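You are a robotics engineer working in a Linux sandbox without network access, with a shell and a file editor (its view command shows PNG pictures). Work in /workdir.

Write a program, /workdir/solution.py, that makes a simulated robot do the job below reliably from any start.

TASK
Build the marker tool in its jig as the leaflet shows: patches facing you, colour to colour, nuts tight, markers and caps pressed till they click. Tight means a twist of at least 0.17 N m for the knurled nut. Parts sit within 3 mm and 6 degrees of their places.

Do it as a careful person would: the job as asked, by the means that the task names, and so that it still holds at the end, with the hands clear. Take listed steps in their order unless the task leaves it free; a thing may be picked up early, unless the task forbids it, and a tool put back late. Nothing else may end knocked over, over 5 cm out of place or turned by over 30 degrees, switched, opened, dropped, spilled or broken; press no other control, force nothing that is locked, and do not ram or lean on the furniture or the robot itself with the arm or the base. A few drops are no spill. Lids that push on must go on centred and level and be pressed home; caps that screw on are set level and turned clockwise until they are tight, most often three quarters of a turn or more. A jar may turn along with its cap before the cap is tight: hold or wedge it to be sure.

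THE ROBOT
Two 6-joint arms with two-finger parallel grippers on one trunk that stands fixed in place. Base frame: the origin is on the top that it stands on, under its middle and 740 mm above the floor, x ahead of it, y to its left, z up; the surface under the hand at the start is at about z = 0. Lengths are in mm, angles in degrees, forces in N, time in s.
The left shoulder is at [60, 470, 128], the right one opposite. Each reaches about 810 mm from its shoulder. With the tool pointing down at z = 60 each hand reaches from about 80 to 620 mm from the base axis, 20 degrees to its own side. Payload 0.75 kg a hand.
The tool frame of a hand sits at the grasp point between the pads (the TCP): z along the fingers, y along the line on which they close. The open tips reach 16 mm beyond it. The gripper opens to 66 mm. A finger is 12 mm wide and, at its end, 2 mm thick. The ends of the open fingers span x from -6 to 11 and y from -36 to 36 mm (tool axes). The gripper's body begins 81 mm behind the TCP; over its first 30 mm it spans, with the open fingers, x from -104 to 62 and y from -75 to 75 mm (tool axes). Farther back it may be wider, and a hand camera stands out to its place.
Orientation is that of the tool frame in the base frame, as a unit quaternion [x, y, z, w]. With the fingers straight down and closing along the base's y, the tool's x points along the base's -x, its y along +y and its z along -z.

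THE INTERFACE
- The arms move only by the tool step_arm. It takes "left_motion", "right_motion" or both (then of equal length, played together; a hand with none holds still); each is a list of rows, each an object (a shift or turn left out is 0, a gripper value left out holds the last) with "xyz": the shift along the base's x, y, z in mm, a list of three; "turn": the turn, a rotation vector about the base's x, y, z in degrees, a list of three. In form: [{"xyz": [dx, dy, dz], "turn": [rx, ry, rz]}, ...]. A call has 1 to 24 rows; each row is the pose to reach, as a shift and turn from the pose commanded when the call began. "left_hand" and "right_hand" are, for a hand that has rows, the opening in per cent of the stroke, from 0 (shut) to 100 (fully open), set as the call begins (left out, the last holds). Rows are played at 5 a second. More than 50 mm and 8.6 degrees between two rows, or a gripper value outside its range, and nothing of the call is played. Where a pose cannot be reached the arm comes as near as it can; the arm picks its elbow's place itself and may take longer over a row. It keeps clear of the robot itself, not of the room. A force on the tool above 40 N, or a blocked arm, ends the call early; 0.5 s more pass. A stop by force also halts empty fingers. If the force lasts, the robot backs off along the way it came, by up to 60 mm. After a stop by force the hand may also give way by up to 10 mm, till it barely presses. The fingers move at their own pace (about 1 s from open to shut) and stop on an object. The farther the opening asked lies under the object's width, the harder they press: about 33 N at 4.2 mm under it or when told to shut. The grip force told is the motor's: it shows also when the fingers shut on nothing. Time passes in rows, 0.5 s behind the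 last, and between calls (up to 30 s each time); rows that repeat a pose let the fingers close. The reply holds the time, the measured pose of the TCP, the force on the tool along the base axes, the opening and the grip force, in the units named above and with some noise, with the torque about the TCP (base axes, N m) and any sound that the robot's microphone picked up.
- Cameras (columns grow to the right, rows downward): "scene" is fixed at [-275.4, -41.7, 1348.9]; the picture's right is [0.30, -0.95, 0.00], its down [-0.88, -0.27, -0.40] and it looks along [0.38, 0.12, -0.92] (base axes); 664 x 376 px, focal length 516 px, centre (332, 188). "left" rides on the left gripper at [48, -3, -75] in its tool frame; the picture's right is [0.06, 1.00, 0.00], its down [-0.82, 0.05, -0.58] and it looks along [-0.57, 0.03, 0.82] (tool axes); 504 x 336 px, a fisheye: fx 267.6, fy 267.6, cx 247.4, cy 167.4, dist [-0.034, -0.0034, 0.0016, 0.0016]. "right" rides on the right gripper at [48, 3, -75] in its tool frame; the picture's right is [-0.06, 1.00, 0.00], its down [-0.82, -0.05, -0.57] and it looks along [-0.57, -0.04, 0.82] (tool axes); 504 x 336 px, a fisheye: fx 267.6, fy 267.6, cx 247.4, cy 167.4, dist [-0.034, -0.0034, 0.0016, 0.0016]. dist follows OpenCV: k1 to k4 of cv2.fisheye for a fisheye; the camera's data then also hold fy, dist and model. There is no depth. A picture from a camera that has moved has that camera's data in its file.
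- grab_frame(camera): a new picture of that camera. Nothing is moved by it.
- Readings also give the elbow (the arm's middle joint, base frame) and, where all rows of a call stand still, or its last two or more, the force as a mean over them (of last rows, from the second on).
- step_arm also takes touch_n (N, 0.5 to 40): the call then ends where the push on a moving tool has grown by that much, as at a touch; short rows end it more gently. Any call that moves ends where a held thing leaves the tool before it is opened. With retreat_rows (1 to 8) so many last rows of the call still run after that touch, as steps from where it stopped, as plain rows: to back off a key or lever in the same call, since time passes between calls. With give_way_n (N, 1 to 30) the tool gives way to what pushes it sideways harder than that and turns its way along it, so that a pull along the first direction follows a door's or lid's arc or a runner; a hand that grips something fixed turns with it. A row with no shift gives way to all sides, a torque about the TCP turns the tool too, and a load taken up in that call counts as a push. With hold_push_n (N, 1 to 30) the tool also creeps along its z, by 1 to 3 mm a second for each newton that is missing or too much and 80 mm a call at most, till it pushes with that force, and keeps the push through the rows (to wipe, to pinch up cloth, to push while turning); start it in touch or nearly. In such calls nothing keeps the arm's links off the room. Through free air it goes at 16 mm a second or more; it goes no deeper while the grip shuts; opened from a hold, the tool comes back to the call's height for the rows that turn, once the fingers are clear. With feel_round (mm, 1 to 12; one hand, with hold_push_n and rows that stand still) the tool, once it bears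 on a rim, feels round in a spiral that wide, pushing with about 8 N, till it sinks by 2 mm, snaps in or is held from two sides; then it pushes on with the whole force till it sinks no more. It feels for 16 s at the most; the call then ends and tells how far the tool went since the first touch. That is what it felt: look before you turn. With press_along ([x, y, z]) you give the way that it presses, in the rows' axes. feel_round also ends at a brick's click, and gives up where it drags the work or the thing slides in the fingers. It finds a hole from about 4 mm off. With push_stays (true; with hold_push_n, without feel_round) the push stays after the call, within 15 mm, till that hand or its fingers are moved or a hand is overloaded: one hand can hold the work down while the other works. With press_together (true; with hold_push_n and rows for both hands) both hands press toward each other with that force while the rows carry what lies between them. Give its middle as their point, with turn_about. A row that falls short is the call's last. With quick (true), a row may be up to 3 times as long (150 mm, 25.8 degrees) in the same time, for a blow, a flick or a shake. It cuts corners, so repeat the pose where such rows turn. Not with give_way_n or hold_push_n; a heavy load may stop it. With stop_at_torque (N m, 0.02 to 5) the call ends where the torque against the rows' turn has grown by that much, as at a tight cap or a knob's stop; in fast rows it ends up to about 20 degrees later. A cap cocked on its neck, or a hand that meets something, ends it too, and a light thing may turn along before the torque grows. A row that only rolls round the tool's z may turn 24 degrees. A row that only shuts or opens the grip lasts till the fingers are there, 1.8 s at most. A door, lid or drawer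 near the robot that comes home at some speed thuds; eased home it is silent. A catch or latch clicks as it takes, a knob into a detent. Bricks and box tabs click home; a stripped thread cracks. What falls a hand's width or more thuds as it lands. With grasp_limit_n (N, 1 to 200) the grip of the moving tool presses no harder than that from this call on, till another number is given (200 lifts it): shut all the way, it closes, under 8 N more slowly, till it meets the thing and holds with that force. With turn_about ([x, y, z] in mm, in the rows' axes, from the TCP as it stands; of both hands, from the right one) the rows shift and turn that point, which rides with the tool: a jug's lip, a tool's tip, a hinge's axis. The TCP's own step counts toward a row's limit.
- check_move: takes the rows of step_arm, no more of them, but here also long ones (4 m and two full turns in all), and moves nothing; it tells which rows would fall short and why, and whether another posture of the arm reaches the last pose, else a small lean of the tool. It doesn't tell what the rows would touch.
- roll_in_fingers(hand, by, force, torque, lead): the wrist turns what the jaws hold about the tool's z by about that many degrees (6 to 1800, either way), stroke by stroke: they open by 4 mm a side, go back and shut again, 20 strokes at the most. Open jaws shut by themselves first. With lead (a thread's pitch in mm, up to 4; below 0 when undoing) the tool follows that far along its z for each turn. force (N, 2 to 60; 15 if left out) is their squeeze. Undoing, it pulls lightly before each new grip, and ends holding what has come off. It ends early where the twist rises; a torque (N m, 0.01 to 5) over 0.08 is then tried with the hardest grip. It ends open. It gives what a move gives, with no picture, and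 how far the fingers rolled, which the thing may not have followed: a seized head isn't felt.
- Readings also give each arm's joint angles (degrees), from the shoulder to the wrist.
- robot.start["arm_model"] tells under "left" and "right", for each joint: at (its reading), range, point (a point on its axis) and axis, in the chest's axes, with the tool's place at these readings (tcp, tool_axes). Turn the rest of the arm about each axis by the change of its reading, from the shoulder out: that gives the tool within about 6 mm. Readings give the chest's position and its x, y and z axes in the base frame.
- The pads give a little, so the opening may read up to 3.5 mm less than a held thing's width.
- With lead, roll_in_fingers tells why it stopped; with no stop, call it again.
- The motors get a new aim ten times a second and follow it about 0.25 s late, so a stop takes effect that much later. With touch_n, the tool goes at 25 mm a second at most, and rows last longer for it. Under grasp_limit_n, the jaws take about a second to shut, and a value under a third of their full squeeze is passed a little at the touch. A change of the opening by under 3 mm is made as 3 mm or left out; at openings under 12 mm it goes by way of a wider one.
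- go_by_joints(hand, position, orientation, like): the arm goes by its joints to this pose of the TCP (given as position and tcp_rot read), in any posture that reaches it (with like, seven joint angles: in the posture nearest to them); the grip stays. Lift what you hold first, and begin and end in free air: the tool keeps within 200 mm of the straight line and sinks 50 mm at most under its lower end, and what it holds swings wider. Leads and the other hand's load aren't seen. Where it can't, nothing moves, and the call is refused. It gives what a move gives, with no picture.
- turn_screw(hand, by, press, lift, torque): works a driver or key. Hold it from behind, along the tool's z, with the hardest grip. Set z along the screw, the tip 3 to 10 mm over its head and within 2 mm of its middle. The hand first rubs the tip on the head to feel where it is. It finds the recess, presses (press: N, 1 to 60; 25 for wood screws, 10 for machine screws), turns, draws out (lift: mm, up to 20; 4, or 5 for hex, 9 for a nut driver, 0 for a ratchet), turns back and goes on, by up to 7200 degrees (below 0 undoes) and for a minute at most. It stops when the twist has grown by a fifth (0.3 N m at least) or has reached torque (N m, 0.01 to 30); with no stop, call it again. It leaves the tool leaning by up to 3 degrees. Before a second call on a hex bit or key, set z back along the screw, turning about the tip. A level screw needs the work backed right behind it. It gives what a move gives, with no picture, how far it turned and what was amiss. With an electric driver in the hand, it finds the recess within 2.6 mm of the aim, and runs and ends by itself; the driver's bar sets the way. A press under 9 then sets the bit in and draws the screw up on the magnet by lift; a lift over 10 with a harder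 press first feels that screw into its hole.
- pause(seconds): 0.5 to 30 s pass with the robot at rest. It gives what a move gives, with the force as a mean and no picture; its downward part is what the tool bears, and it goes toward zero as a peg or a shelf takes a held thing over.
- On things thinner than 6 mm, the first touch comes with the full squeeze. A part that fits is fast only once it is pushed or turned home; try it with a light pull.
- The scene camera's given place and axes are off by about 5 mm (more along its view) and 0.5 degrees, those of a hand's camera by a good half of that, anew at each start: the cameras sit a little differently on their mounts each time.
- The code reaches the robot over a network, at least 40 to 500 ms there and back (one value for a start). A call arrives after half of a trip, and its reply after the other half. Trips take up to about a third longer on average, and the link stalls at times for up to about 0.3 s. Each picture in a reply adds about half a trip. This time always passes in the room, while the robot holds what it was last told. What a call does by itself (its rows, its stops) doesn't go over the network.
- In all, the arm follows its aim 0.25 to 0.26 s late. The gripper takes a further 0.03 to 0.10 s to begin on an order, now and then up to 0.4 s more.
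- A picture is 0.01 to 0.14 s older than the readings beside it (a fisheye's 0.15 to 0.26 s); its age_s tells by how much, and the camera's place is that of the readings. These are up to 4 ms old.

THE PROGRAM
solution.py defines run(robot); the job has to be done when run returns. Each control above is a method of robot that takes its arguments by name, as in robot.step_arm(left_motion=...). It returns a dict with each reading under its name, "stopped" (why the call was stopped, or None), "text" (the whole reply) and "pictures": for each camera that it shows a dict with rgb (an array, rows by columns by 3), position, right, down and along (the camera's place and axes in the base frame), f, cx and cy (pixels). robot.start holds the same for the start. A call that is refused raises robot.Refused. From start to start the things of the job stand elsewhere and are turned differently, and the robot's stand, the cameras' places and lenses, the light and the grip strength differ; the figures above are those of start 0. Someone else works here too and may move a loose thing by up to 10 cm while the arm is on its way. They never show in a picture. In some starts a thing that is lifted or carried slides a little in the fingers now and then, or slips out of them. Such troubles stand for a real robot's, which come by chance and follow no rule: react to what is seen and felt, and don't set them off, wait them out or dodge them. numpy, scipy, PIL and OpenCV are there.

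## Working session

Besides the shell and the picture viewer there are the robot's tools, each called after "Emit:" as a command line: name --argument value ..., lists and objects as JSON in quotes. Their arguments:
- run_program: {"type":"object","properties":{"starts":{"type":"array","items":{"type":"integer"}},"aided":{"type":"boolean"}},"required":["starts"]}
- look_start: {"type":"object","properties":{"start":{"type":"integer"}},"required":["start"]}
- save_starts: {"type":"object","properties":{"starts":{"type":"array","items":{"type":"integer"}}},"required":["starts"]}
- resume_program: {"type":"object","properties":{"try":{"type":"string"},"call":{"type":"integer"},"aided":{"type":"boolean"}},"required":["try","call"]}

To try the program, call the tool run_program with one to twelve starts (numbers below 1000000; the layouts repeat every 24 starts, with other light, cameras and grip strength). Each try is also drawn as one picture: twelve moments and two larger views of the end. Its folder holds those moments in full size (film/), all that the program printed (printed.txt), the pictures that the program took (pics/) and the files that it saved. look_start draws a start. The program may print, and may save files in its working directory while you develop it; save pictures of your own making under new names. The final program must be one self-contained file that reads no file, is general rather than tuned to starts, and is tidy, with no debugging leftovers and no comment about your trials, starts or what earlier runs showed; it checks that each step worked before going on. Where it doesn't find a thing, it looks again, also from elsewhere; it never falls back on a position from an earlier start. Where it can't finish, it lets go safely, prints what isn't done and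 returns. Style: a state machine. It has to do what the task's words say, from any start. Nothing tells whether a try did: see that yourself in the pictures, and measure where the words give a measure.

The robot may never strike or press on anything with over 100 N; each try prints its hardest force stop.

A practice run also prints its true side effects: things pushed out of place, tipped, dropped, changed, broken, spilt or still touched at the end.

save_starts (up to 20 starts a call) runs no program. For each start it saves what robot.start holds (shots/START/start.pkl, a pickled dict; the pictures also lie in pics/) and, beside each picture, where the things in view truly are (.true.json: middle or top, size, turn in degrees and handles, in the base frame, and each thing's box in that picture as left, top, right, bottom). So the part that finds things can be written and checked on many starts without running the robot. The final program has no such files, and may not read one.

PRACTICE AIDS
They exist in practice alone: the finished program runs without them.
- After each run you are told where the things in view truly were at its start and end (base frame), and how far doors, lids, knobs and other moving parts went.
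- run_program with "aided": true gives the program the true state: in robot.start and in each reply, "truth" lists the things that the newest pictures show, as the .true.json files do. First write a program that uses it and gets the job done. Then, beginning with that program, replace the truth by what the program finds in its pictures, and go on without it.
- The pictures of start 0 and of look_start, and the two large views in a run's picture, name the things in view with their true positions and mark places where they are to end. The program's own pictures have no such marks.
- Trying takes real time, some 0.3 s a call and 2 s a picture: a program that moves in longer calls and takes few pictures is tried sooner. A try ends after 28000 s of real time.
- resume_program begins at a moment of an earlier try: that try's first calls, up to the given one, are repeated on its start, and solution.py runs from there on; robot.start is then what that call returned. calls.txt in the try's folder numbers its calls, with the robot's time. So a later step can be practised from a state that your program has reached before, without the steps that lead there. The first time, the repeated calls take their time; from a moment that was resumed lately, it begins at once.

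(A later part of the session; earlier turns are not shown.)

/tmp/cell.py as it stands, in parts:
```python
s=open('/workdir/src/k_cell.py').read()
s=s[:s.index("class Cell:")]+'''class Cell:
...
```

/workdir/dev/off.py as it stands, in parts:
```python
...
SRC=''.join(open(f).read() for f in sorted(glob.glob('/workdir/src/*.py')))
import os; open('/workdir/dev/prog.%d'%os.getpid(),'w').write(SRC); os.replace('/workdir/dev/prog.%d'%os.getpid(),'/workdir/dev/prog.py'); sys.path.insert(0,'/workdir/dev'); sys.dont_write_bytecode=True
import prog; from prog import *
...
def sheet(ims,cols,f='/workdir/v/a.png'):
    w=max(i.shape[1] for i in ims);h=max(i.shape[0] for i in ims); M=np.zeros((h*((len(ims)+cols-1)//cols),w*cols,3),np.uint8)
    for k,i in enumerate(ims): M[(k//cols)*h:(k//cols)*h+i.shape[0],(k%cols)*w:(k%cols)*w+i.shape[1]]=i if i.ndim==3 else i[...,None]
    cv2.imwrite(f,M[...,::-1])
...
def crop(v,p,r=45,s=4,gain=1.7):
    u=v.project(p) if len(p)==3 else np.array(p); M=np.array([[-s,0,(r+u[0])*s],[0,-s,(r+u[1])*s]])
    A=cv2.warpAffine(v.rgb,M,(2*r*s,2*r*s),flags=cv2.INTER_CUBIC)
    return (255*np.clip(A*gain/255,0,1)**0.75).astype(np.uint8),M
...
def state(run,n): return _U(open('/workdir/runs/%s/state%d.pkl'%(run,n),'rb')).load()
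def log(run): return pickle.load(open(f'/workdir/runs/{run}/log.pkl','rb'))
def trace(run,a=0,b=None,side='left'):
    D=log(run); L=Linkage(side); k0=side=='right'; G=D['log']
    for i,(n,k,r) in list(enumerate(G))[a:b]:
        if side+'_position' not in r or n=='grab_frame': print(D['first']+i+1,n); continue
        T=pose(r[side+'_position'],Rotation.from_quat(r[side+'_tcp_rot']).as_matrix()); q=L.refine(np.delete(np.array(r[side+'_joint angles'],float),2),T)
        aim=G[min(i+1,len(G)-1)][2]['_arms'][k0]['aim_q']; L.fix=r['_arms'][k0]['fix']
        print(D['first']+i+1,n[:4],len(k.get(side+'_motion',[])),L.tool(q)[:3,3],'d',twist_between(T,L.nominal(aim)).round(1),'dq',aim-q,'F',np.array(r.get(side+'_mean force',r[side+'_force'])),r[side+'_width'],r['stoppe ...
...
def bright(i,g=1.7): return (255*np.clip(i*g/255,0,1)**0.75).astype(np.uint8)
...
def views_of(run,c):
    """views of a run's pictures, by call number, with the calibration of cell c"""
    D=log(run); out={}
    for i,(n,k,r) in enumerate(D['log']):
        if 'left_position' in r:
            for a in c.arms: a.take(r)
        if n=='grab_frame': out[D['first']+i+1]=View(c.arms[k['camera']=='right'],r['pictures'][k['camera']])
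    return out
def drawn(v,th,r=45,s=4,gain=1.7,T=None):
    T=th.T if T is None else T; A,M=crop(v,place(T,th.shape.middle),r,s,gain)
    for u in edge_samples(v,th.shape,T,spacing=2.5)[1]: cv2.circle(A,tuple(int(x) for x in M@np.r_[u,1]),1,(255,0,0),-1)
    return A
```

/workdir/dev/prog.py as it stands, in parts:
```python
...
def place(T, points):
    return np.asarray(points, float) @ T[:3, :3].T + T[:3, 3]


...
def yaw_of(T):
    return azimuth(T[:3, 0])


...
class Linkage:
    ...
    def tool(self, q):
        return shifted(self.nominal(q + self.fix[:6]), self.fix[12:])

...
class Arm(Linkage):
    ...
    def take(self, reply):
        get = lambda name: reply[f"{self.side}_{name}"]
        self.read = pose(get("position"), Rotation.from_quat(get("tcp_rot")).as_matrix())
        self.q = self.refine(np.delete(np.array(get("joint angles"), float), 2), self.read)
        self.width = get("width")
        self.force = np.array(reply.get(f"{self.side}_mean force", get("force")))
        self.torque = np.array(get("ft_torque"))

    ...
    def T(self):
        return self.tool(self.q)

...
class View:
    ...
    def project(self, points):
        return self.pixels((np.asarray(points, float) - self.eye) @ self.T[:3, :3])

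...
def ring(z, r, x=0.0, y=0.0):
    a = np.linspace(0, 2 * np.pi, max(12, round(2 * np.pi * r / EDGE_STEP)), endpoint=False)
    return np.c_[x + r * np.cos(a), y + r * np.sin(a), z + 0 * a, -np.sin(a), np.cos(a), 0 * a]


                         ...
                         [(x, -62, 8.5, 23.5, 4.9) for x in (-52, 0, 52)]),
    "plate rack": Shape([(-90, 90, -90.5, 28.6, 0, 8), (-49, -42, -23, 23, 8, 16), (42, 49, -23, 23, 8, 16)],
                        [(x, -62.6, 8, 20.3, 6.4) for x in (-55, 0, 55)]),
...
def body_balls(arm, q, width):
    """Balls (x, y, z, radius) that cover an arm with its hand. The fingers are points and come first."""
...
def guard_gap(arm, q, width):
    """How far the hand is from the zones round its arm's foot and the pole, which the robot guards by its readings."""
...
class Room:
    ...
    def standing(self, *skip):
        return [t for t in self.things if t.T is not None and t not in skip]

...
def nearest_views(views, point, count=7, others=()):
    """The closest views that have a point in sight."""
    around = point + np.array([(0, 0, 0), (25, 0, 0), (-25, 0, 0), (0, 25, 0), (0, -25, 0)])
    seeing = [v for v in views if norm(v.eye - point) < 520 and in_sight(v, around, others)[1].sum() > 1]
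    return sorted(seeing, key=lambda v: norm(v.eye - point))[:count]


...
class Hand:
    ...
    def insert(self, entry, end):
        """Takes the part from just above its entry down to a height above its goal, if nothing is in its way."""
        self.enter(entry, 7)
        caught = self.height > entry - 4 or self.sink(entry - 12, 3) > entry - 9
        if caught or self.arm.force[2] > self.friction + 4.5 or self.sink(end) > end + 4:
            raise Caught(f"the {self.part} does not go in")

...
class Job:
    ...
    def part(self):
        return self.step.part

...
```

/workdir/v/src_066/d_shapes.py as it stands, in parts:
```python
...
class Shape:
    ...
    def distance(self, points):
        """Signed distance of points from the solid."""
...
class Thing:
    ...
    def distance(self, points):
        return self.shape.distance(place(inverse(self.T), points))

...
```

```bash
cd /workdir && grep -vE "^  (drift|anchor \[|pick|inspect)" runs/066_start261/printed.txt | cut -c1-120 | awk '/spring/{f=1} f' | awk '/plunger left/{exit} {print}' | awk '/^  hold/{h=$0;next} /^  anchor goal/{a=$0;next} /^  aligned/{print h; print a; next} {print}' | sed -n 1,140p
```

```text
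spring left  cost 17.0 lean 55 40.4 40.4
  grip 19.5 [0.3  0.13 0.04 0.02 0.07 0.1 ]
  hold [-0.34 -0.18  0.49 -0.    0.   -0.  ] 0.95 19.5 0
  anchor goal [-0.92 -0.91  0.69] 4.92
  enter 8.5 [ 0.36 -1.48 14.73  0.06  0.74  0.44] [-6.4  5.  10. ]
trouble: the spring does not go in
  sink -0.3 [-0.09 -0.41 -0.76  0.18 -0.01 -0.18] [-1.6 -1.1  4.7]
[109 t=219] spring
spring left  cost 16.9 lean 55 40.4 40.4
  grip 19.5 [ 0.16  1.38 -0.26 -0.18  0.17 -0.07]
  hold [-0.68 -0.23  0.98  0.   -0.    0.  ] 0.64 19.5 0
  anchor goal [-0.98 -1.2   0.63] 4.72
  enter 8.5 [ 0.18 -1.18 13.66  0.13  0.36 -0.46] [-8.1  5.2 10.1]
trouble: the spring does not go in
  sink -0.3 [ 0.41 -0.04 -0.36  0.   -0.    0.  ] [-0.8 -1.8  5. ]
[141 t=277] spring
spring left  cost 16.9 lean 55 40.4 40.4
  grip 19.5 [ 0.06 -0.2  -0.45 -0.14  0.17  0.18]
  hold [-0.3  -0.1   0.43 -0.    0.   -0.  ] 0.87 19.5 0
  anchor goal [-1.28 -2.32  0.31] 4.7
  enter 8.5 [ 0.36 -1.44 15.11 -0.05  0.14 -0.34] [-4.1  6.4 10.9]
trouble: the spring does not go in
  sink -0.3 [ 0.11  0.64 -0.44  0.36  0.1  -0.  ] [-0.9 -1.8  4.5]
[173 t=336] spring
spring left  cost 16.9 lean 55 40.4 40.4
  grip 19.5 [ 0.32  0.48 -0.47  0.08  0.06 -0.11]
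  hold [-0.48 -0.02  0.69 -0.   -0.    0.  ] 0.86 19.5 0
  anchor goal [-1.25 -0.36  0.47] 4.85
  enter 8.5 [-0.41 -1.06 14.62  0.03  0.91 -0.28] [-8.9  6.1 10.9]
trouble: the spring does not go in
  sink -0.3 [ 0.72  0.32  0.32  0.18 -0.01 -0.18] [ 0.2 -0.3  3.9]
[205 t=395] spring
spring left  cost 16.8 lean 55 40.4 40.4
  grip 19.5 [ 0.42  0.08 -0.23 -0.29  0.17 -0.11]
  hold [-0.61 -0.12  0.87  0.    0.    0.  ] 0.78 19.5 0
  anchor goal [-1.93 -1.25  0.72] 4.59
  enter 8.5 [-0.4  -0.56 13.22  0.21  1.13 -0.03] [-7.7  6.1  8.8]
trouble: the spring does not go in
  sink -0.3 [ 0.62  0.61  0.05  0.12 -0.01  0.4 ] [-1.6 -1.1  5. ]
[237 t=454] spring
spring left  cost 17.0 lean 55 40.4 40.4
  grip 19.5 [ 0.14 -0.26 -0.1  -0.2   0.06  0.16]
  hold [-0.43 -0.33  0.61  0.   -0.    0.  ] 0.83 19.5 0
  anchor goal [-0.41 -1.5   0.82] 5.01
  enter 8.5 [ 1.14 -0.93 14.33 -0.04  0.82  0.18] [-8.4  7.   9.7]
trouble: the spring does not go in
  sink -0.3 [ 0.19 -0.15 -0.25  0.07  0.11 -0.22] [-1.1 -1.7  4.4]
[269 t=514] spring
spring left  cost 16.9 lean 55 40.4 40.4
  grip 19.5 [-0.09  0.28 -0.15  0.02  0.06  0.11]
  hold [-0.48  0.12  0.68 -0.   -0.    0.  ] 0.8 19.5 0
  anchor goal [-1.13 -3.53  0.67] 4.63
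  enter 8.5 [ 0.48 -1.48 14.47  0.27  0.65 -0.25] [-8.5  6.9 11.7]
trouble: the spring does not go in
  sink -0.3 [ 0.1  -0.01 -0.58  0.25  0.22 -0.04] [ 0.1 -0.7  5. ]
[302 t=575] spring
spring left  cost 16.9 lean 55 40.4 40.4
  grip 19.5 [ 0.44 -0.07  0.03  0.11  0.17 -0.23]
  hold [-0.28  0.07  0.41 -0.    0.    0.  ] 0.95 19.5 0
  anchor goal [-1.08  0.53  0.77] 4.86
  enter 8.5 [ 0.47 -1.17 14.52  0.07  0.44 -0.48] [-8.1  5.8 11.3]
trouble: the spring does not go in
  sink -0.3 [ 0.2  -0.36  0.38  0.    0.11  0.  ] [-3.  -0.7  9.5]
[334 t=634] spring
spring left  cost 17.0 lean 55 40.4 40.4
  grip 19.5 [-0.35  0.49 -0.41  0.13  0.03  0.13]
  hold [-0.03 -1.78  0.05  0.   -0.    0.  ] 0.4 19.5 0
  anchor goal [-2.02 -2.71  0.69] 4.8
  enter 8.5 [ 0.04 -0.67 12.44  0.95 -0.04 -0.33] [-5.6  2.5  6.3]
trouble: the spring does not go in
  sink -0.3 [ 1.14  0.07  0.14  0.36 -0.13 -0.  ] [-0.4 -1.5  5.4]
[370 t=697] spring
spring left  cost 17.4 lean 55 40.4 40.4
  grip 19.5 [ 0.06  0.66 -0.05 -0.17 -0.08 -0.09]
  hold [-0.1   0.2   0.14  0.    0.   -0.  ] 0.19 19.5 0
  anchor goal [-0.33 -0.38  0.77] 4.82
  enter 8.5 [-0.05 -0.82 11.8   0.42  1.21  0.49] [-3.7  2.6  7.8]
trouble: the spring does not go in
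  sink -0.3 [ 1.13  0.76 -0.28  0.21 -0.12  0.07] [-2.7 -1.5  8.2]
[401 t=754] spring
spring left  cost 17.3 lean 55 40.4 40.4
  grip 19.5 [-0.85  0.6  -0.25 -0.19 -0.2   0.27]
  hold [-0.01 -1.07  0.02  0.    0.    0.  ] 0.13 19.5 0
  anchor goal [-2.63 -0.22  0.9 ] 4.83
  enter 8.5 [-0.71 -0.76 11.41  0.6   0.83 -0.03] [-2.7  2.9  4.3]
  sink 3.5 [ 0.71 -3.23 10.66 -1.09 -0.3   0.18] [-2.  -2.6 14.2]
trouble: the spring does not go in
  sink -0.3 [-0.02  0.11 -0.53  0.01  0.25  0.  ] [-2.9  0.6  8.9]
[437 t=818] spring
spring left  cost 17.4 lean 55 40.4 40.4
  grip 19.5 [ 0.53  1.65 -0.65 -0.23  0.16 -0.34]
  hold [-0.07 -0.52  0.09 -0.    0.   -0.  ] 0.28 19.5 0
  anchor goal [-0.79 -2.02  0.62] 4.74
  enter 8.5 [-0.46 -0.17  9.65  0.56  0.98 -0.31] [-4.4 -0.1  4.1]
  sink 3.5 [ 0.47 -2.83  8.65 -0.85  0.14  0.29] [-0.1 -0.2 11.3]
trouble: the spring does not go in
  sink -0.3 [-0.1   0.43  0.03  0.04  0.11  0.25] [-0.3 -1.3  7.3]
[473 t=882] spring
spring left  cost 17.4 lean 55 40.4 40.4
  grip 19.5 [-0.2  -0.37  0.17  0.07  0.06  0.11]
  hold [-0.11  0.18  0.16  0.    0.   -0.  ] 0.2 19.5 0
  anchor goal [-1.22 -1.3   0.58] 4.81
  enter 8.5 [ 0.18 -0.42 10.99  0.74  1.45  0.31] [-5.5  1.1  3.5]
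  sink 3.5 [ 1.4  -2.96 10.05 -1.03 -0.34  0.12] [-2.1 -1.  13.5]
trouble: the spring does not go in
  sink -0.3 [ 0.66  1.79 -0.59  0.15 -0.    0.29] [1.1 3.2 6.2]
[506 t=942] spring
spring left  cost 17.3 lean 55 40.4 40.4
  grip 19.5 [ 0.93  0.85 -0.37 -0.27  0.17  0.24]
  hold [-0.26 -0.09  0.37 -0.    0.    0.  ] 0.28 19.5 0
  anchor goal [-1.23 -1.27  0.8 ] 4.85
  enter 8.5 [ 0.02  0.15 10.67  0.57  0.92 -0.1 ] [-6.   2.9  6.5]
  sink 3.5 [ 1.32 -2.91  9.3  -1.02 -0.32  0.08] [ 0.5  0.4 12.4]
trouble: the spring does not go in
  sink -0.3 [-0.05  0.86 -0.23 -0.03  0.11  0.11] [-1.   2.1  7.9]
[539 t=1004] spring
spring left  cost 17.4 lean 55 40.4 40.4
  grip 19.5 [-0.16  0.49 -0.14  0.06  0.17 -0.01]
  hold [ 0.24 -0.82 -0.35  0.   -0.   -0.  ] 0.08 19.5 0
  anchor goal [-1.1  -1.87  0.72] 4.84
  enter 8.5 [-1.17 -0.38 10.66  0.63  1.55  0.38] [-4.9  3.3  4.5]
  sink 3.5 [ 0.41 -2.87  9.74 -0.92 -0.25 -0.16] [-2.1 -0.1 12.1]
trouble: the spring does not go in
  sink -0.3 [ 0.1  -0.22 -0.66  0.11 -0.    0.03] [ 0.3 -0.6  5.5]
[571 t=1066] spring
spring left  cost 17.5 lean 55 40.4 40.4
  grip 19.5 [ 0.2  -0.21 -0.67 -0.13 -0.1  -0.21]
  hold [-0.13  0.67  0.18  0.   -0.    0.  ] 0.37 19.5 0
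  anchor goal [-1.01 -0.23  0.75] 4.75
  enter 8.5 [-0.42 -1.48 12.4   0.29  0.86 -0.23] [-3.9  2.2  7.2]
trouble: the spring does not go in
  sink -0.3 [ 0.84  0.26  0.22 -0.03  0.    0.11] [-0.3 -0.6  5.3]
[608 t=1131] spring
spring left  cost 17.8 lean 55 40.4 40.4
  grip 19.5 [-0.5  -0.22  0.   -0.03  0.03 -0.17]
  hold [ 0.4   0.39 -0.57 -0.   -0.    0.  ] 0.19 19.5 0
  anchor goal [-1.75 -1.05  0.72] 5.07
  enter 8.5 [ 0.23 -0.36 11.71  0.47  0.85 -0.41] [-5.4  2.2  7.8]
trouble: the spring does not go in
  sink -0.3 [-0.25  0.84  0.25  0.44  0.08  0.14] [-0.1  0.1  4.7]
```

```bash
cd /workdir && grep -vE "^  (drift|anchor \[|pick)" runs/066_start261/printed.txt | cut -c1-120 | awk '/^\[608/{f=1} f' | awk '/^  hold/{h=$0;next} /^  anchor goal/{a=$0;next} /^  aligned/{print h; print a; next} {print}' | sed -n 7,62p; grep -B3 -m1 "spring left" runs/066_start261/printed.txt; cat > /tmp/n2.py <<'EOF'
import sys; sys.path.insert(0,'/workdir/dev')
from off import *
run='066_start261'
job=state(run,109); c=job.cell; V=views_of(run,c); G=log(run)['log']
sp=[s.part for s in job.steps if s.part.kind=='spring' and not s.done][0]
held=[k for k in sorted(V) if G[k-1][2]['_arms'][0]['load']!='None' and 'spring' in G[k-1][2]['_arms'][0]['load']]
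print(held)
ims=[]
for k in [held[2],held[6],held[30],held[34],held[42],held[54]]:
    v=V[k]; h=G[k][2]['_arms'][0]['hold']; T=v.tool@h
    A,M=crop(v,place(T,(0,0,8)),65,3)
    for z in (0,30):
        for u in v.project(place(T,ring(z,10.2)[::2,:3])): cv2.circle(A,tuple(int(x) for x in M@np.r_[u,1]),1,(255,0,0),-1)
    cv2.putText(A,str(k),(5,20),0,0.7,(255,255,0),2); ims.append(A)
sheet(ims,3)
EOF
timeout 200 python3 /tmp/n2.py
```

```text
  enter 8.5 [ 0.23 -0.36 11.71  0.47  0.85 -0.41] [-5.4  2.2  7.8]
trouble: the spring does not go in
  sink -0.3 [-0.25  0.84  0.25  0.44  0.08  0.14] [-0.1  0.1  4.7]
[646 t=1197] spring
  inspect spring [169.94 198.61  10.2 ] [ 0.99 -0.16  0.  ] 2 0.68
spring left  cost 18.1 lean 55 40.4 40.4
  grip 19.5 [ 0.44  0.77  0.04 -0.08 -0.   -0.08]
  hold [-0.09 -0.25  0.12  0.    0.    0.  ] 0.37 19.5 0
  anchor goal [-0.21 -0.85  0.71] 4.86
  enter 8.5 [-0.3  -1.2  10.83  0.33  1.37 -0.47] [-4.4  1.1  5.8]
  sink 3.5 [ 0.32 -3.64  9.34 -1.01  0.02  0.02] [-0.5 -0.4 12.4]
trouble: the spring does not go in
  sink -0.3 [ 0.38  1.02 -0.14  0.03  0.36  0.  ] [-1.7 -1.3  4. ]
[682 t=1262] spring
  inspect spring [169.76 198.67  10.2 ] [ 0.98 -0.21  0.  ] 2 0.68
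spring left  cost 18.3 lean 45 40.4 40.4
  grip 18.8 [-0.71  1.92  0.63 -0.29 -0.37  0.03]
  hold [ 0.37  0.02  0.38  0.    0.   -0.  ] 0.09 18.8 0
  anchor goal [-0.56  1.73 -0.26] 4.2
  enter 8.5 [0.01 0.28 8.11 1.12 0.54 0.07] [-2.1  4.6  1.4]
  sink 3.5 [ 0.61 -0.5   3.69 -0.15  0.07 -0.05] [  4.4 -11.6  -2. ]
  sink 0 [ 1.02  0.77  2.51  0.02 -0.45  0.34] [ 0.6 -3.  11. ]
  glints True
[717 t=1317] spring
  inspect spring [362. 315.  15.] [0. 0. 1.] 2 0.73
spring left  cost 4.7 lean 0 40.4 40.4
  grip 18.8 [-0.7  -0.83  0.16  0.15 -0.13 -0.1 ]
  hold [-0.05  0.19  0.    0.    0.    0.  ] 0.46 18.8 0
  anchor goal [-0.49  0.2   0.1 ] 4.33
  enter 8.5 [-0.72  0.84  8.16  1.81  1.02  0.03] [-2.   3.   0.8]
  sink 3.5 [ 0.46  0.55  3.82  0.25 -0.17  0.  ] [  5.5 -10.2   0.2]
  sink 0 [ 0.16  0.14 -0.2   0.09 -0.   -0.01] [-1.  -1.1  4.1]
  glints True
[749 t=1371] spring
  inspect spring [ 64. 189.  15.] [0. 0. 1.] 2 0.76
spring left  cost 4.8 lean 0 40.4 40.4
  grip 19.5 [-0.86  0.48 -0.09 -0.18  0.01 -0.22]
  hold [ 0.33  0.1  -0.    0.    0.    0.  ] 0.52 19.5 0
  anchor goal [-0.43  0.1   0.02] 4.28
  enter 8.5 [0.12 0.44 8.15 1.03 0.29 0.48] [-1.8  4.3  0.6]
  sink 3.5 [-0.19 -0.44  4.79 -0.1   0.15 -0.02] [  4.1 -10.5  -1. ]
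  sink 0 [ 0.2  -0.09  0.19 -0.27 -0.17 -0.03] [ 0.2 -1.5  4.5]
  glints True
[784 t=1429] spring
teal plunger left  cost 5.2 lean 12 38 38
  grip 16.8 [ 0.46 -0.17  0.28  0.24  0.43  0.28]
  hold [ 0.56 -0.06  0.74  0.11  0.17  0.03] 0.7 16.8 3
  anchor goal [-0.05  0.32  0.84] 4.16
  enter 26.5 [-0.08 -0.1  27.23  1.28  0.61 -0.28] [-1.1  3.3  1.4]
  sink 21.5 [ 0.02 -0.06 22.31 -0.03 -0.05 -0.13] [  4.4 -10.2   0.9]
  sink 0 [ 0.16 -0.53  0.48 -0.04 -0.07  0.15] [ 0.4 -0.7  4.3]
  check [-0.26  0.66  4.08  0.42  0.62  0.  ] 0.56
  check [ 0.51 -0.81 -1.61  0.26  0.19 -0.  ] 0.71
[816 t=1478] teal plunger
purple plunger left  cost 4.6 lean 0 38 38
  grip 16.8 [-0.31 -0.79  0.05  0.25  0.18  0.3 ]
  check [-0.1   0.29 -0.54  0.04 -0.26 -0.19] 0.71
[73 t=153] housing
  inspect spring [156.  190.   10.2] [ 1.   -0.05  0.  ] 2 0.7
spring left  cost 17.0 lean 55 40.4 40.4
[88, 91, 93, 104, 124, 127, 129, 136, 156, 159, 161, 168, 188, 191, 193, 200, 220, 223, 225, 232, 252, 255, 257, 264, 284, 287, 290, 297, 316, 319, 321, 328, 350, 353, 355, 365, 385, 388, 390, 396, 417, 420, 422, 432, 452, 455, 457, 468, 488, 491, 493, 501, 521, 524, 526, 534, 554, 557, 559, 566, 586, 589, 591, 603, 623, 627, 629, 641, 661, 665, 667, 677, 700, 705, 708, 731, 734, 736, 764, 767, 769]
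```

View /workdir/v/a.png

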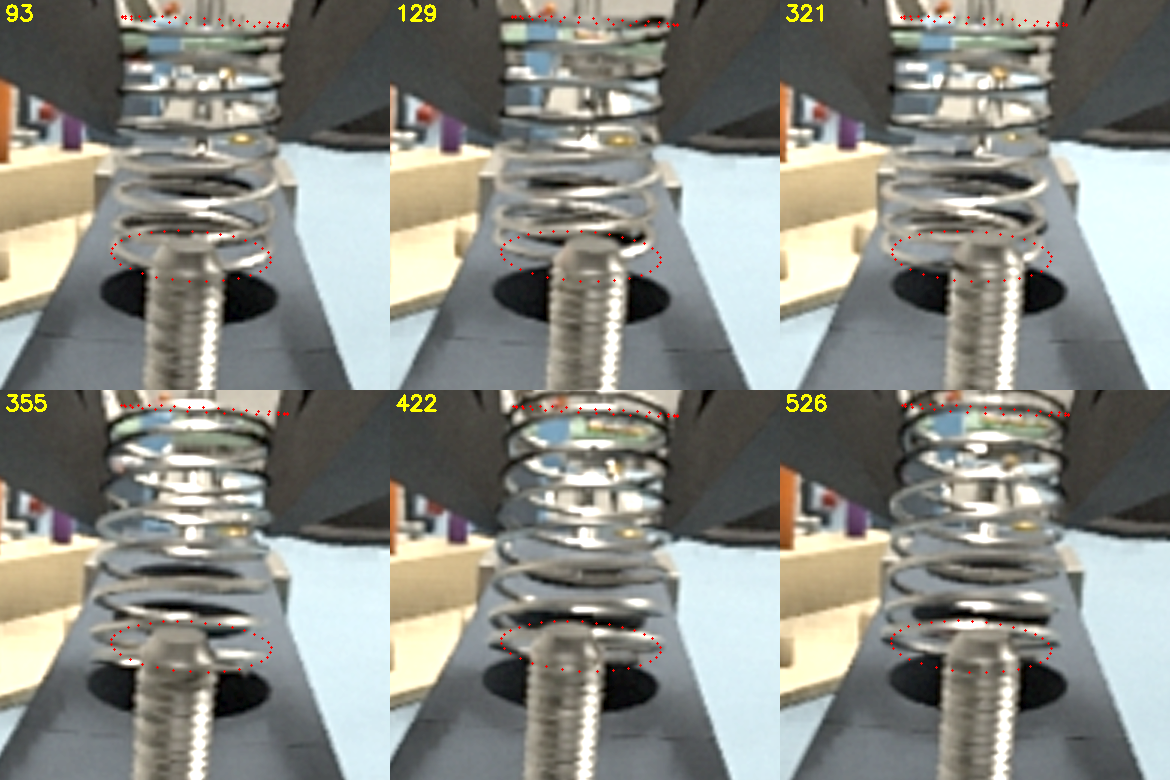

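```bash
cd /workdir && cat > /tmp/n3.py <<'EOF'
import sys; sys.path.insert(0,'/workdir/dev')
from off import *
run='066_start260'
job=state(run,528); c=job.cell; V=views_of(run,c); G=log(run)['log']
P=job.part; print(P.T, [(t.kind,t.T[:3,3].round(),round(yaw_of(t.T))) for t in c.room.things if t.kind=='plate rack'])
p=np.array([298,357,15.])
vs=nearest_views([V[k] for k in V if k>400],p,40); ks={id(V[k]):k for k in V}
print([ks[id(v)] for v in vs])
ims=[]
for v in vs[:12:2]:
    A=drawn(v,P,100,2); cv2.putText(A,str(ks[id(v)]),(5,20),0,0.7,(255,255,0),2); ims.append(A)
sheet(ims,3)
trace(run,392,404)
EOF
timeout 200 python3 /tmp/n3.py
```

```text
[[ -0.02  -1.    -0.06 296.47]
 [  1.    -0.02  -0.03 361.6 ]
 [  0.03  -0.06   1.     2.87]
 [  0.     0.     0.     1.  ]] [('plate rack', array([276., 412.,  -0.]), -92)]
[403, 427, 405, 419, 407, 499, 465, 422, 409, 457, 411, 429, 507, 471, 492, 414, 425, 519]
393 step 4 [276.85 408.72  32.8 ] d [-0.4  0.6  0.4  0.2  0.1 -0.2] dq [ 0.03 -0.06 -0.03 -0.21  0.26 -0.05] F [1.99 0.48 4.96] 53.5 
394 step 5 [276.58 408.44  32.46] d [ 2.3  0.4  4.4 -0.4 -0.8 -0.1] dq [-0.42 -0.9  -0.22  0.26  0.24 -0.71] F [-0.36  2.24  0.98] 32.9 
395 step 6 [275.7  408.91  66.16] d [ 4.7 -0.8 10.  -0.5 -1.5 -0.2] dq [-0.17 -1.41 -0.99  0.04  0.81 -0.43] F [ 0.35  0.39 -8.23] 32.9 
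396 grab_frame
397 step 10 [282.46 287.15 159.67] d [-0. -0.  0.  0. -0.  0.] dq [0. 0. 0. 0. 0. 0.] F [-1.9  0.  -0.8] 0.0 stopped in row 5 (left hand): the held thing left the tool; the commanded pose is now the measured one
398 step 2 [281.84 287.54 160.95] d [ 1.1  0.3  5.6 -0.5 -0.7 -0. ] dq [-0.16 -0.71 -0.39 -0.05  0.2  -0.19] F [ 1.3 -2.5 -2.9] 0.0 
399 step 8 [282.75 287.26 208.89] d [-1.2  1.4  7.1 -0.5 -0.9  0.1] dq [ 0.06 -1.09 -0.31 -0.17  0.4   0.14] F [-0.74 -0.57 -6.75] 0.0 
400 go_b 0 [282.55 287.46 209.19] d [-0.1  1.2  6.6 -0.5 -0.9 -0. ] dq [-0.06 -0.91 -0.38 -0.16  0.28 -0.08] F [ 1.9 -1.9 -2.6] 0.0 
401 step 7 [303.05 334.22 137.18] d [ 0.8 -1.4 -2.5 -0.3 -0.1 -0.3] dq [ 0.03  0.28  0.24  0.22 -0.73 -0.37] F [ 0.87 -0.99  5.08] 0.0 
402 step 4 [303.22 335.53 136.53] d [ 1.6 -2.   6.  -0.8 -1.   0. ] dq [ 0.03 -0.78 -0.44  0.26 -0.07 -0.02] F [ 0.55 -0.09 -2.96] 66.0 
403 grab_frame
404 step 10 [261.67 332.85 134.52] d [ 0.  -1.3  4.1 -0.8 -1.2 -0. ] dq [ 0.26 -1.12  0.16 -0.03 -0.51  0.27] F [ 7.85 -3.92  2.46] 66.0 
```

View /workdir/v/a.png

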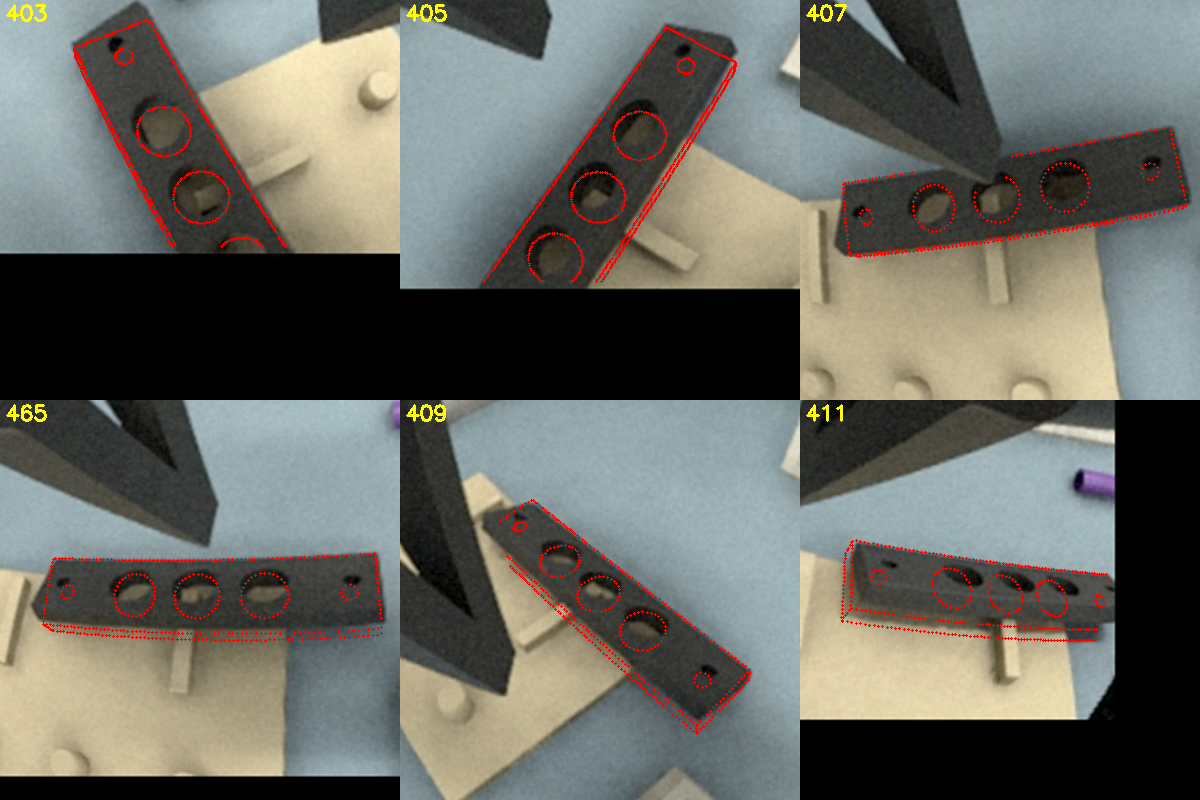

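```bash
cd /workdir && grep -vE "^  (drift|pick)" runs/066_start254/printed.txt | cut -c1-130 | awk '/orange cap left  /{f=1} f' | head -52; cat runs/06[456]*/printed.txt | grep "^  grip" | sed 's/\[/ /;s/\]/ /' | awk '{ if ($5>2.2||$5<-2.2||$3>2.2||$3<-2.2) print $2,$3,$4,$5; n++} END{print n}' | tr '\n' ';'
```

```text
orange cap left  cost 17.4 lean 65 35.2 35.2
  grip 14.2 [-0.88 -0.07 -0.04  0.27  0.45 -0.34]
  hold [ 0.78  1.32 -0.83 -0.71  0.18  1.54] 0.65 14.2 1
  hold [ 0.82  1.12 -0.87 -0.62  0.23  1.33] 0.62 14.2 2
  anchor [-0.    0.61  2.47] 0.59
  anchor goal [ 0.07 -0.8   0.  ] 4.6
  hold [ 0.82  1.09 -0.86 -0.59  0.23  1.28] 0.61 14.2 3
  anchor [-0.    0.65  2.49] 0.66
  anchor goal [ 0.1  -0.84  0.  ] 6.0
  aligned [ 0.26  0.13 14.36] [ 0.12 -0.75  0.95]
  enter 13 [ 3.65 -8.03 36.74 -2.41  2.38  2.1 ] [-1.3  1.6  2.5]
trouble: the orange cap does not go in
  hold [ 0.57  1.01 -0.92 -0.55  0.24  1.2 ] 0.61 14.2 3
  anchor [-0.    0.71  2.79] 0.57
  anchor goal [-0.04 -1.05  0.  ] 2.0
  hold [ 0.28  0.86 -1.   -0.44  0.23  0.95] 0.6 14.2 3
  anchor [-0.    2.42  2.67] 0.55
  anchor goal [ 1.23 -2.19  0.  ] 6.0
  aligned [ 0.12 -0.1  14.18] [-0.2  -0.23 -0.52]
  enter 13 [ 1.   -7.38 37.44 -2.68  2.97  0.27] [-1.1  2.3  3.1]
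trouble: the orange cap does not go in
  hold [ 0.28  0.98 -1.02 -0.49  0.22  1.07] 0.61 14.2 3
  anchor [-0.    0.9   2.65] 0.59
  anchor goal [-0.55 -1.81  0.  ] 3.57
  hold [ 0.26  0.91 -1.03 -0.48  0.26  1.04] 0.6 14.2 3
  anchor [-0.   -0.35  2.56] 0.54
  anchor goal [-1.36 -0.89  0.  ] 6.0
  aligned [ 0.31 -0.02 14.1 ] [ 0.23 -0.38  0.22]
  enter 13 [ 1.46 -8.02 36.32 -2.17  2.95  0.78] [-9.3  3.2 38.4]
trouble: the orange cap does not go in
  hold [ 0.23  0.91 -1.02 -0.49  0.24  1.06] 0.61 14.2 3
  anchor [-0.    0.64  2.95] 0.56
  anchor goal [ 0.52 -0.38  0.  ] 4.41
  hold [ 0.23  0.86 -1.04 -0.45  0.25  0.97] 0.61 14.2 3
  anchor [-0.    1.79  2.39] 0.54
  anchor goal [ 1.67 -0.86  0.  ] 6.0
  aligned [ 0.71 -0.74 14.1 ] [-0.35  0.28  0.02]
  enter 13 [ 3.11 -8.61 37.4  -2.94  3.43  0.64] [-0.6  3.2  3.5]
trouble: the orange cap does not go in
  hold [ 0.27  1.01 -1.04 -0.55  0.22  1.2 ] 0.64 14.2 3
  sink -0.3 [ 0.77  0.55 -0.22 -0.14 -0.27 -0.04] [ 1.1  6.6 16.9]
[922 t=1586] orange cap
  inspect orange cap [121.15 158.16   9.26] [-0.02  1.    0.02] 2 0.84
orange cap left  cost 12.2 lean 55 35.2 35.2
  grip 14.2 [ 0.02  0.06  0.41 -0.18  0.1   0.22]
  hold [-0.42  0.38 -0.18  0.01 -0.43 -0.  ] 0.75 14.2 1
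  hold [-0.4   0.37 -0.15  0.03 -0.44 -0.03] 0.74 14.2 2
  anchor [-0.    1.44  2.12] 0.6
  anchor goal [0.58 0.08 0.  ] 5.25
  hold [-0.36  0.34 -0.2   0.03 -0.43 -0.04] 0.74 14.2 3
  anchor [-0.    1.09  2.23] 0.73
  anchor goal [ 0.32 -0.18  0.  ] 5.25
10.4 4.47 1.47 2.26;10.6 3.76 0.47 2.45;22.4 0.97 -0.19 2.29;10.4 2.83 2.04 1.05;17.0 2.66 0.52 0.47;14.4 -2.53 1.02 2.32;10.7 1.66 0.44 3.79;22.8 0.4 -1.71 4.18;10.5 -2.84 -0.4 -0.18;21.4 -1.33 0.93 3.76;10.4 2.25 1.56 0.25;10.4 2.04 0.23 3.01;10.4 3.5 0.01 1.25;675;
```

```bash
cd /workdir && grep -n "^\[" runs/066_start254/printed.txt | tail -6; cat > /tmp/n4.py <<'EOF'
import sys; sys.path.insert(0,'/workdir/dev')
from off import *
import re
run='066_start254'
n=[int(m) for m in re.findall(r'^\[(\d+) t',open(f'/workdir/runs/{run}/printed.txt').read(),re.M)][-3]
job=state(run,n); c=job.cell; V=views_of(run,c); G=log(run)['log']
trace(run,n+10,n+32)
ks=[k for k in V if n+10<k<n+40]; print(ks)
a=c.left; cap=[s.part for s in job.steps if not s.done][0]
for k in range(n+17,n+27):
    r=G[k][2]
    if 'left_position' not in r: continue
    a.take(r); B=body_balls(a,a.q,a.width)
    d=[(round(float((t.distance(B[:,:3])-B[:,3]).min()),1),str(t)) for t in c.room.standing(cap)]
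    print(k+1,a.q.round(),a.T[:3,2].round(2),sorted(d)[:3],round(guard_gap(a,a.q,a.width),1))
sheet([bright(V[k].rgb,1.3) for k in ks[:4]],2)
EOF
timeout 200 python3 /tmp/n4.py; grep -n "HAND_BALLS" -A12 src/a_core.py src/d_shapes.py src/c_view.py | head -50
```

```text
375:[722 t=1273] orange marker
398:[754 t=1326] teal cap
421:[791 t=1388] purple cap
430:[819 t=1450] orange cap
475:[922 t=1586] orange cap
507:[968 t=1647] orange cap
830 step 4 [119.45 171.31  18.09] d [ 0.8 -5.8  2.6 -1.  -0.2 -0.1] dq [ 0.08  0.21 -0.58  1.28 -0.56 -1.26] F [-1.27  9.16  3.56] 35.0 
831 step 2 [118.99 171.48  17.85] d [ 0.6 -2.3  3.9 -0.6 -0.   0.2] dq [-0.03 -0.55 -0.29 -0.16  0.25  0.39] F [-2.   1.6 -1.9] 35.0 
832 step 2 [118.84 171.68  17.95] d [ 1.1 -2.3  3.6 -0.6  0.   0.2] dq [-0.18 -0.45 -0.31  0.18  0.23 -0.03] F [-1.2  1.  -3. ] 35.0 
833 step 2 [118.76 171.8   17.95] d [ 1.2 -2.3  3.8 -0.5 -0.1  0.2] dq [-0.1  -0.47 -0.36 -0.38  0.29  0.55] F [-0.7  1.5 -3.4] 35.0 
834 step 5 [119.05 171.69  18.05] d [ 1.4 -3.4  4.3 -0.8 -0.1  0.3] dq [-0.08 -0.46 -0.41 -0.03  0.07  0.3 ] F [-1.48  3.9   0.08] 14.2 
835 step 7 [119.1  171.85  61.72] d [ 2.3 -6.3 12.5 -2.1 -0.8 -0. ] dq [ 0.   -1.52 -0.86 -0.35  0.08  0.21] F [-1.46 -1.17 -8.47] 14.2 
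836 grab_frame
837 step 24 [193.14 265.26 257.88] d [ 2.8 -0.7  3.6 -1.  -0.4 -0.2] dq [-0.43  0.26 -0.74  0.51  0.33 -0.7 ] F [-8.6  2.3 -5.5] 14.2 
838 step 12 [280.48 253.8  249.43] d [ 2.1  0.4  4.3 -1.  -0.5 -0.2] dq [-0.26  0.09 -0.74  0.51  0.54 -0.43] F [-9.32  1.21 -3.  ] 14.2 
839 step 4 [280.15 253.82 235.9 ] d [-0.9 -0.7 -0.7 -0.2 -0.  -0. ] dq [ 0.11 -0.05  0.29  0.13 -0.19 -0.24] F [1.73 0.34 4.6 ] 14.2 
840 grab_frame
841 step 4 [279.15 250.62 226.74] d [ -0.1   1.3 -13.7   2.1   0.5  -0.2] dq [ 0.21  0.99  0.78 -1.76 -1.1  -0.25] F [ 3.75  1.19 23.09] 14.2 
842 step 2 [280.07 253.27 227.54] d [-0.7  1.1  8.4 -0.4 -1.9  0.1] dq [-0.17 -1.46 -0.53 -0.08  0.04  0.05] F [-0.9 -0.2 -2.5] 14.2 
843 grab_frame
844 step 2 [278.71 249.26 226.59] d [ -0.2   4.3 -18.9   3.1   0.4  -0.2] dq [-0.03  1.12  1.12 -2.88 -1.44 -0.43] F [ 8.7  0.5 33.3] 14.2 
845 step 2 [277.67 253.43 227.44] d [ 1.8  1.1  3.3  0.5 -2.   0.3] dq [-0.1  -0.93 -0.64 -0.79 -0.6   0.1 ] F [-0.9 -0.6  2.2] 14.2 
846 step 2 [278.09 253.24 227.44] d [ 1.4  0.3 -2.3  0.1 -0.6  0.3] dq [-0.11  0.04  0.11 -0.31 -0.56 -0.47] F [0.7 0.1 7.6] 14.2 
847 step 12 [284.31 246.67 226.07] d [-0.  0. -0. -0. -0.  0.] dq [0. 0. 0. 0. 0. 0.] F [-1.3  1.6  2.5] 14.2 stopped in row 12 (left hand): the force on the tool passed its limit at 40 N (the readings are from after the stop); the commanded pose is now the measured one
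848 step 2 [285.11 246.86 225.97] d [ 0.7  0.3 -2.7  0.6 -0.5  0.3] dq [-0.02 -0.11  0.16 -0.56 -0.68 -0.13] F [1.9 2.2 6.2] 14.2 
849 step 5 [288.5  247.6  244.66] d [-2.9  0.   8.8 -0.8 -1.1  0.1] dq [-0.01 -1.34 -0.12  0.57  0.24  0.16] F [-0.66 -0.66 -6.29] 14.2 
850 go_b 0 [289.54 247.69 241.79] d [ 0.7  0.4  0.2  0.1 -0.1  0.4] dq [-0.15 -0.16  0.06  0.01 -0.23  0.13] F [ 2.7 -1.1  5.3] 14.2 
851 step 3 [283.2  253.82 240.28] d [-4.2 -0.4 12.9 -0.8 -2.4 -0.4] dq [ 0.25 -2.09 -0.63  0.22  0.24  0.03] F [-0.59 -0.09 -6.14] 14.2 
[836, 840, 843, 856]
837 [ 24. -17. 114.  45. 104. -41.] [-0.56 -0.45 -0.7 ] [(81.8, 'purple cap'), (83.9, 'orange marker'), (95.0, 'purple marker')] 204.1
838 [  13.    3.  105.   58.  109. -121.] [-0.65 -0.64 -0.42] [(37.5, 'purple cap'), (46.8, 'orange marker'), (51.7, 'purple marker')] inf
839 [  13.    4.  107.   58.  108. -123.] [-0.65 -0.64 -0.41] [(26.2, 'purple cap'), (33.5, 'orange marker'), (39.9, 'purple marker')] inf
841 [  13.    4.  109.   59.  106. -127.] [-0.64 -0.66 -0.39] [(17.4, 'purple cap'), (24.7, 'orange marker'), (30.7, 'purple marker')] inf
842 [  13.    4.  108.   58.  107. -124.] [-0.65 -0.64 -0.42] [(20.2, 'purple cap'), (25.4, 'orange marker'), (33.0, 'purple marker')] inf
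844 [  13.    4.  109.   60.  106. -128.] [-0.64 -0.67 -0.38] [(16.2, 'purple cap'), (24.6, 'orange marker'), (29.8, 'purple marker')] inf
845 [  13.    3.  109.   58.  106. -125.] [-0.63 -0.65 -0.42] [(19.9, 'purple cap'), (25.0, 'orange marker'), (32.8, 'purple marker')] inf
846 [  13.    3.  109.   58.  105. -125.] [-0.63 -0.65 -0.43] [(19.8, 'purple cap'), (25.2, 'orange marker'), (32.7, 'purple marker')] inf
src/d_shapes.py:125:HAND_BALLS = np.array([(x, y, -94, 19) for x in (-18, 12) for y in range(-60, 61, 20)]
src/d_shapes.py-126-                      + [(50, 0, -79, 14), (-86, 0, -108, 29), (-66, 0, -110, 29), (0, 0, -125, 34),
src/d_shapes.py-127-                         (0, -22, -160, 40), (0, 22, -160, 40), (0, 0, -200, 48)], float)
src/d_shapes.py-128-
src/d_shapes.py-129-
src/d_shapes.py-130-def finger_points(width, heights, across=(0, 0.5, 1)):
src/d_shapes.py-131-    """Points on both fingers' faces."""
src/d_shapes.py-132-    x0, x1, inner, outer = (np.interp(-np.asarray(heights), -FINGER[:, 0], FINGER[:, k]) for k in (1, 2, 3, 4))
src/d_shapes.py-133-    return np.array([np.vstack([np.c_[x0 + t * (x1 - x0), side * (width / 2 + face), heights]
src/d_shapes.py-134-                                for t in across for face in (inner, outer)]) for side in (-1, 1)])
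```

View /workdir/v/a.png

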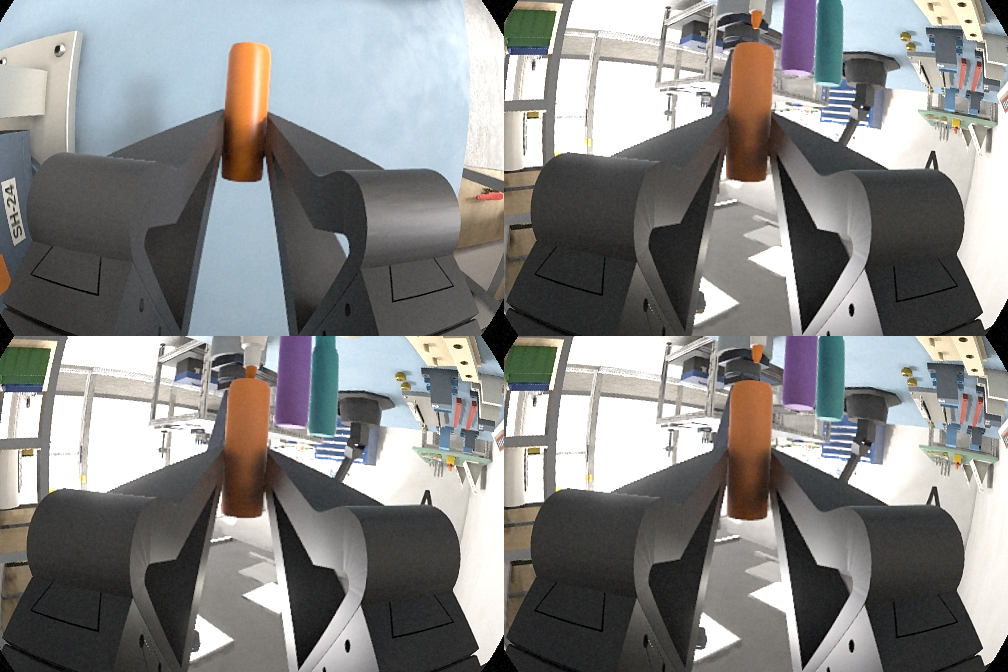

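```bash
cd /workdir && sed -n 1,134p src/d_shapes.py
```

```text
# -------------------------------------------------------------------- shapes

EDGE_STEP = 1.0


def stroke(a, b):
    """Points and directions along a straight edge."""
    a, b = np.array(a, float), np.array(b, float)
    count = max(1, round(norm(b - a) / EDGE_STEP))
    return np.c_[a + (b - a) * ((np.arange(count) + 0.5) / count)[:, None], np.tile(unit(b - a), (count, 1))]


def ring(z, r, x=0.0, y=0.0):
    a = np.linspace(0, 2 * np.pi, max(12, round(2 * np.pi * r / EDGE_STEP)), endpoint=False)
    return np.c_[x + r * np.cos(a), y + r * np.sin(a), z + 0 * a, -np.sin(a), np.cos(a), 0 * a]


def outline(*corners):
    return np.vstack([stroke(a, b) for a, b in zip(corners, corners[1:] + corners[:1])])


def box_edges(x0, x1, y0, y1, z0, z1):
    corners = [(x0, y0), (x1, y0), (x1, y1), (x0, y1)]
    return np.vstack([outline(*[(x, y, z) for x, y in corners]) for z in (z0, z1)]
                     + [stroke((x, y, z0), (x, y, z1)) for x, y in corners])


class Shape:
    """Boxes (x0, x1, y0, y1, z0, z1), cylinders (x, y, z0, z1, r) and further edges marked on them.

    A smooth shape shows no edges but the marked ones; a clear one hides nothing.
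    """

    def __init__(self, boxes=(), rounds=(), marks=(), smooth=False, clear=False):
        self.boxes = np.array(boxes, float).reshape(-1, 3, 2)
        self.rounds = np.array(rounds, float).reshape(-1, 5)
        self.clear = clear
        edges = [box_edges(*b) for b in boxes] + [ring(z, r, x, y) for x, y, z0, z1, r in rounds for z in (z0, z1)]
        edges = np.vstack(edges)
        side = unit(np.cross(edges[:, 3:], np.where(np.abs(edges[:, 5:]) > 0.5, EX, EZ)))
        up = np.cross(edges[:, 3:], side)
        inside = sum(self.distance(edges[:, :3] + 0.2 * (a * side + b * up)) < 0 for a in (-1, 1) for b in (-1, 1))
        self.edges = np.vstack([edges[(inside % 2 == 1) & (not smooth)]] + list(marks))
        self.middle = (edges[:, :3].min(0) + edges[:, :3].max(0)) / 2
        self.radius = np.linalg.norm(edges[:, :3] - self.middle, axis=1).max()
        self.hull = edges[inside < 4][::5, :3]
        self.rims = edges[::3, :3]

    def distance(self, points):
        """Signed distance of points from the solid."""
        p, parts = points[..., None, :], []
        if len(self.boxes):
            out = np.maximum(self.boxes[..., 0] - p, p - self.boxes[..., 1])
            parts.append(np.sqrt((np.maximum(out, 0) ** 2).sum(-1)) + np.minimum(out.max(-1), 0))
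        if len(self.rounds):
            x, y, z0, z1, r = self.rounds.T
            a, b = np.hypot(p[..., 0] - x, p[..., 1] - y) - r, np.maximum(z0 - p[..., 2], p[..., 2] - z1)
            parts.append(np.hypot(np.maximum(a, 0), np.maximum(b, 0)) + np.minimum(np.maximum(a, b), 0))
        return np.concatenate(parts, -1).min(-1)

    def hides(self, eye, points, margin=-0.3):
        """Whether the solid, grown by a margin, stands between an eye and each point."""
        hidden = np.zeros(len(points), bool)
        if self.clear:
            return hidden
        d = (points - eye + 1e-7)[:, None]
        if len(self.boxes):
            a, b = (self.boxes[..., 0] - margin - eye) / d, (self.boxes[..., 1] + margin - eye) / d
            first, last = np.minimum(a, b).max(-1), np.maximum(a, b).min(-1)
            hidden |= ((first < last) & (first < 1) & (last > 0)).any(1)
        if len(self.rounds):
            x, y, z0, z1, r = self.rounds.T
            ex, ey, dx, dy, dz = eye[0] - x, eye[1] - y, d[..., 0], d[..., 1], d[..., 2]
            dd = dx * dx + dy * dy
            mid = -(ex * dx + ey * dy) / dd
            half = np.sqrt(np.maximum(mid * mid - (ex * ex + ey * ey - (r + margin) ** 2) / dd, 0))
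            a, b = (z0 - margin - eye[2]) / dz, (z1 + margin - eye[2]) / dz
            first, last = np.maximum(mid - half, np.minimum(a, b)), np.minimum(mid + half, np.maximum(a, b))
            hidden |= ((first < last) & (first < 1) & (last > 0)).any(1)
        return hidden

    def seen_edges(self, eye, stride=1):
        """The edges and the outlines of the cylinders that an eye can see."""
        edges = [self.edges]
        for x, y, z0, z1, r in self.rounds:
            far, toward = math.hypot(eye[0] - x, eye[1] - y), math.atan2(eye[1] - y, eye[0] - x)
            for a in (toward + math.acos(r / far), toward - math.acos(r / far)) if far > 1.5 * r else ():
                edges.append(stroke(*[(x + r * math.cos(a), y + r * math.sin(a), z) for z in (z0, z1)]))
        edges = np.vstack(edges)[::stride]
        return edges[~self.hides(eye, edges[:, :3])]


def turned_shape(*steps, **looks):
    """A part turned about its z axis, from steps (z0, z1, r)."""
    return Shape(rounds=[(0, 0, *step) for step in steps], **looks)


class Thing:
    def __init__(self, kind, shape, T=None, colour=None):
        self.kind, self.shape, self.T, self.colour = kind, shape, T, colour

    def __str__(self):
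        return f"{self.colour} {self.kind}" if self.colour else self.kind

    @property
    def middle(self):
        return place(self.T, self.shape.middle)

    @property
    def axis(self):
        return self.T[:3, 2]

    def distance(self, points):
        return self.shape.distance(place(inverse(self.T), points))

    def hides(self, eye, points, margin=1.0):
        back = inverse(self.T)
        return self.shape.hides(place(back, eye), place(back, points), margin)


# The hand, in the tool's axes. A finger's sections: z, x from, x to, inner face, outer face.
FINGER = np.array([[16, -2.5, 9, 0, 2], [-30, -20, 21, 1.5, 22], [-55, -30, 30, 3, 24], [-80, -22, 22, 3, 24]])
HAND_BALLS = np.array([(x, y, -94, 19) for x in (-18, 12) for y in range(-60, 61, 20)]
                      + [(50, 0, -79, 14), (-86, 0, -108, 29), (-66, 0, -110, 29), (0, 0, -125, 34),
                         (0, -22, -160, 40), (0, 22, -160, 40), (0, 0, -200, 48)], float)


def finger_points(width, heights, across=(0, 0.5, 1)):
    """Points on both fingers' faces."""
    x0, x1, inner, outer = (np.interp(-np.asarray(heights), -FINGER[:, 0], FINGER[:, k]) for k in (1, 2, 3, 4))
    return np.array([np.vstack([np.c_[x0 + t * (x1 - x0), side * (width / 2 + face), heights]
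                                for t in across for face in (inner, outer)]) for side in (-1, 1)])
```

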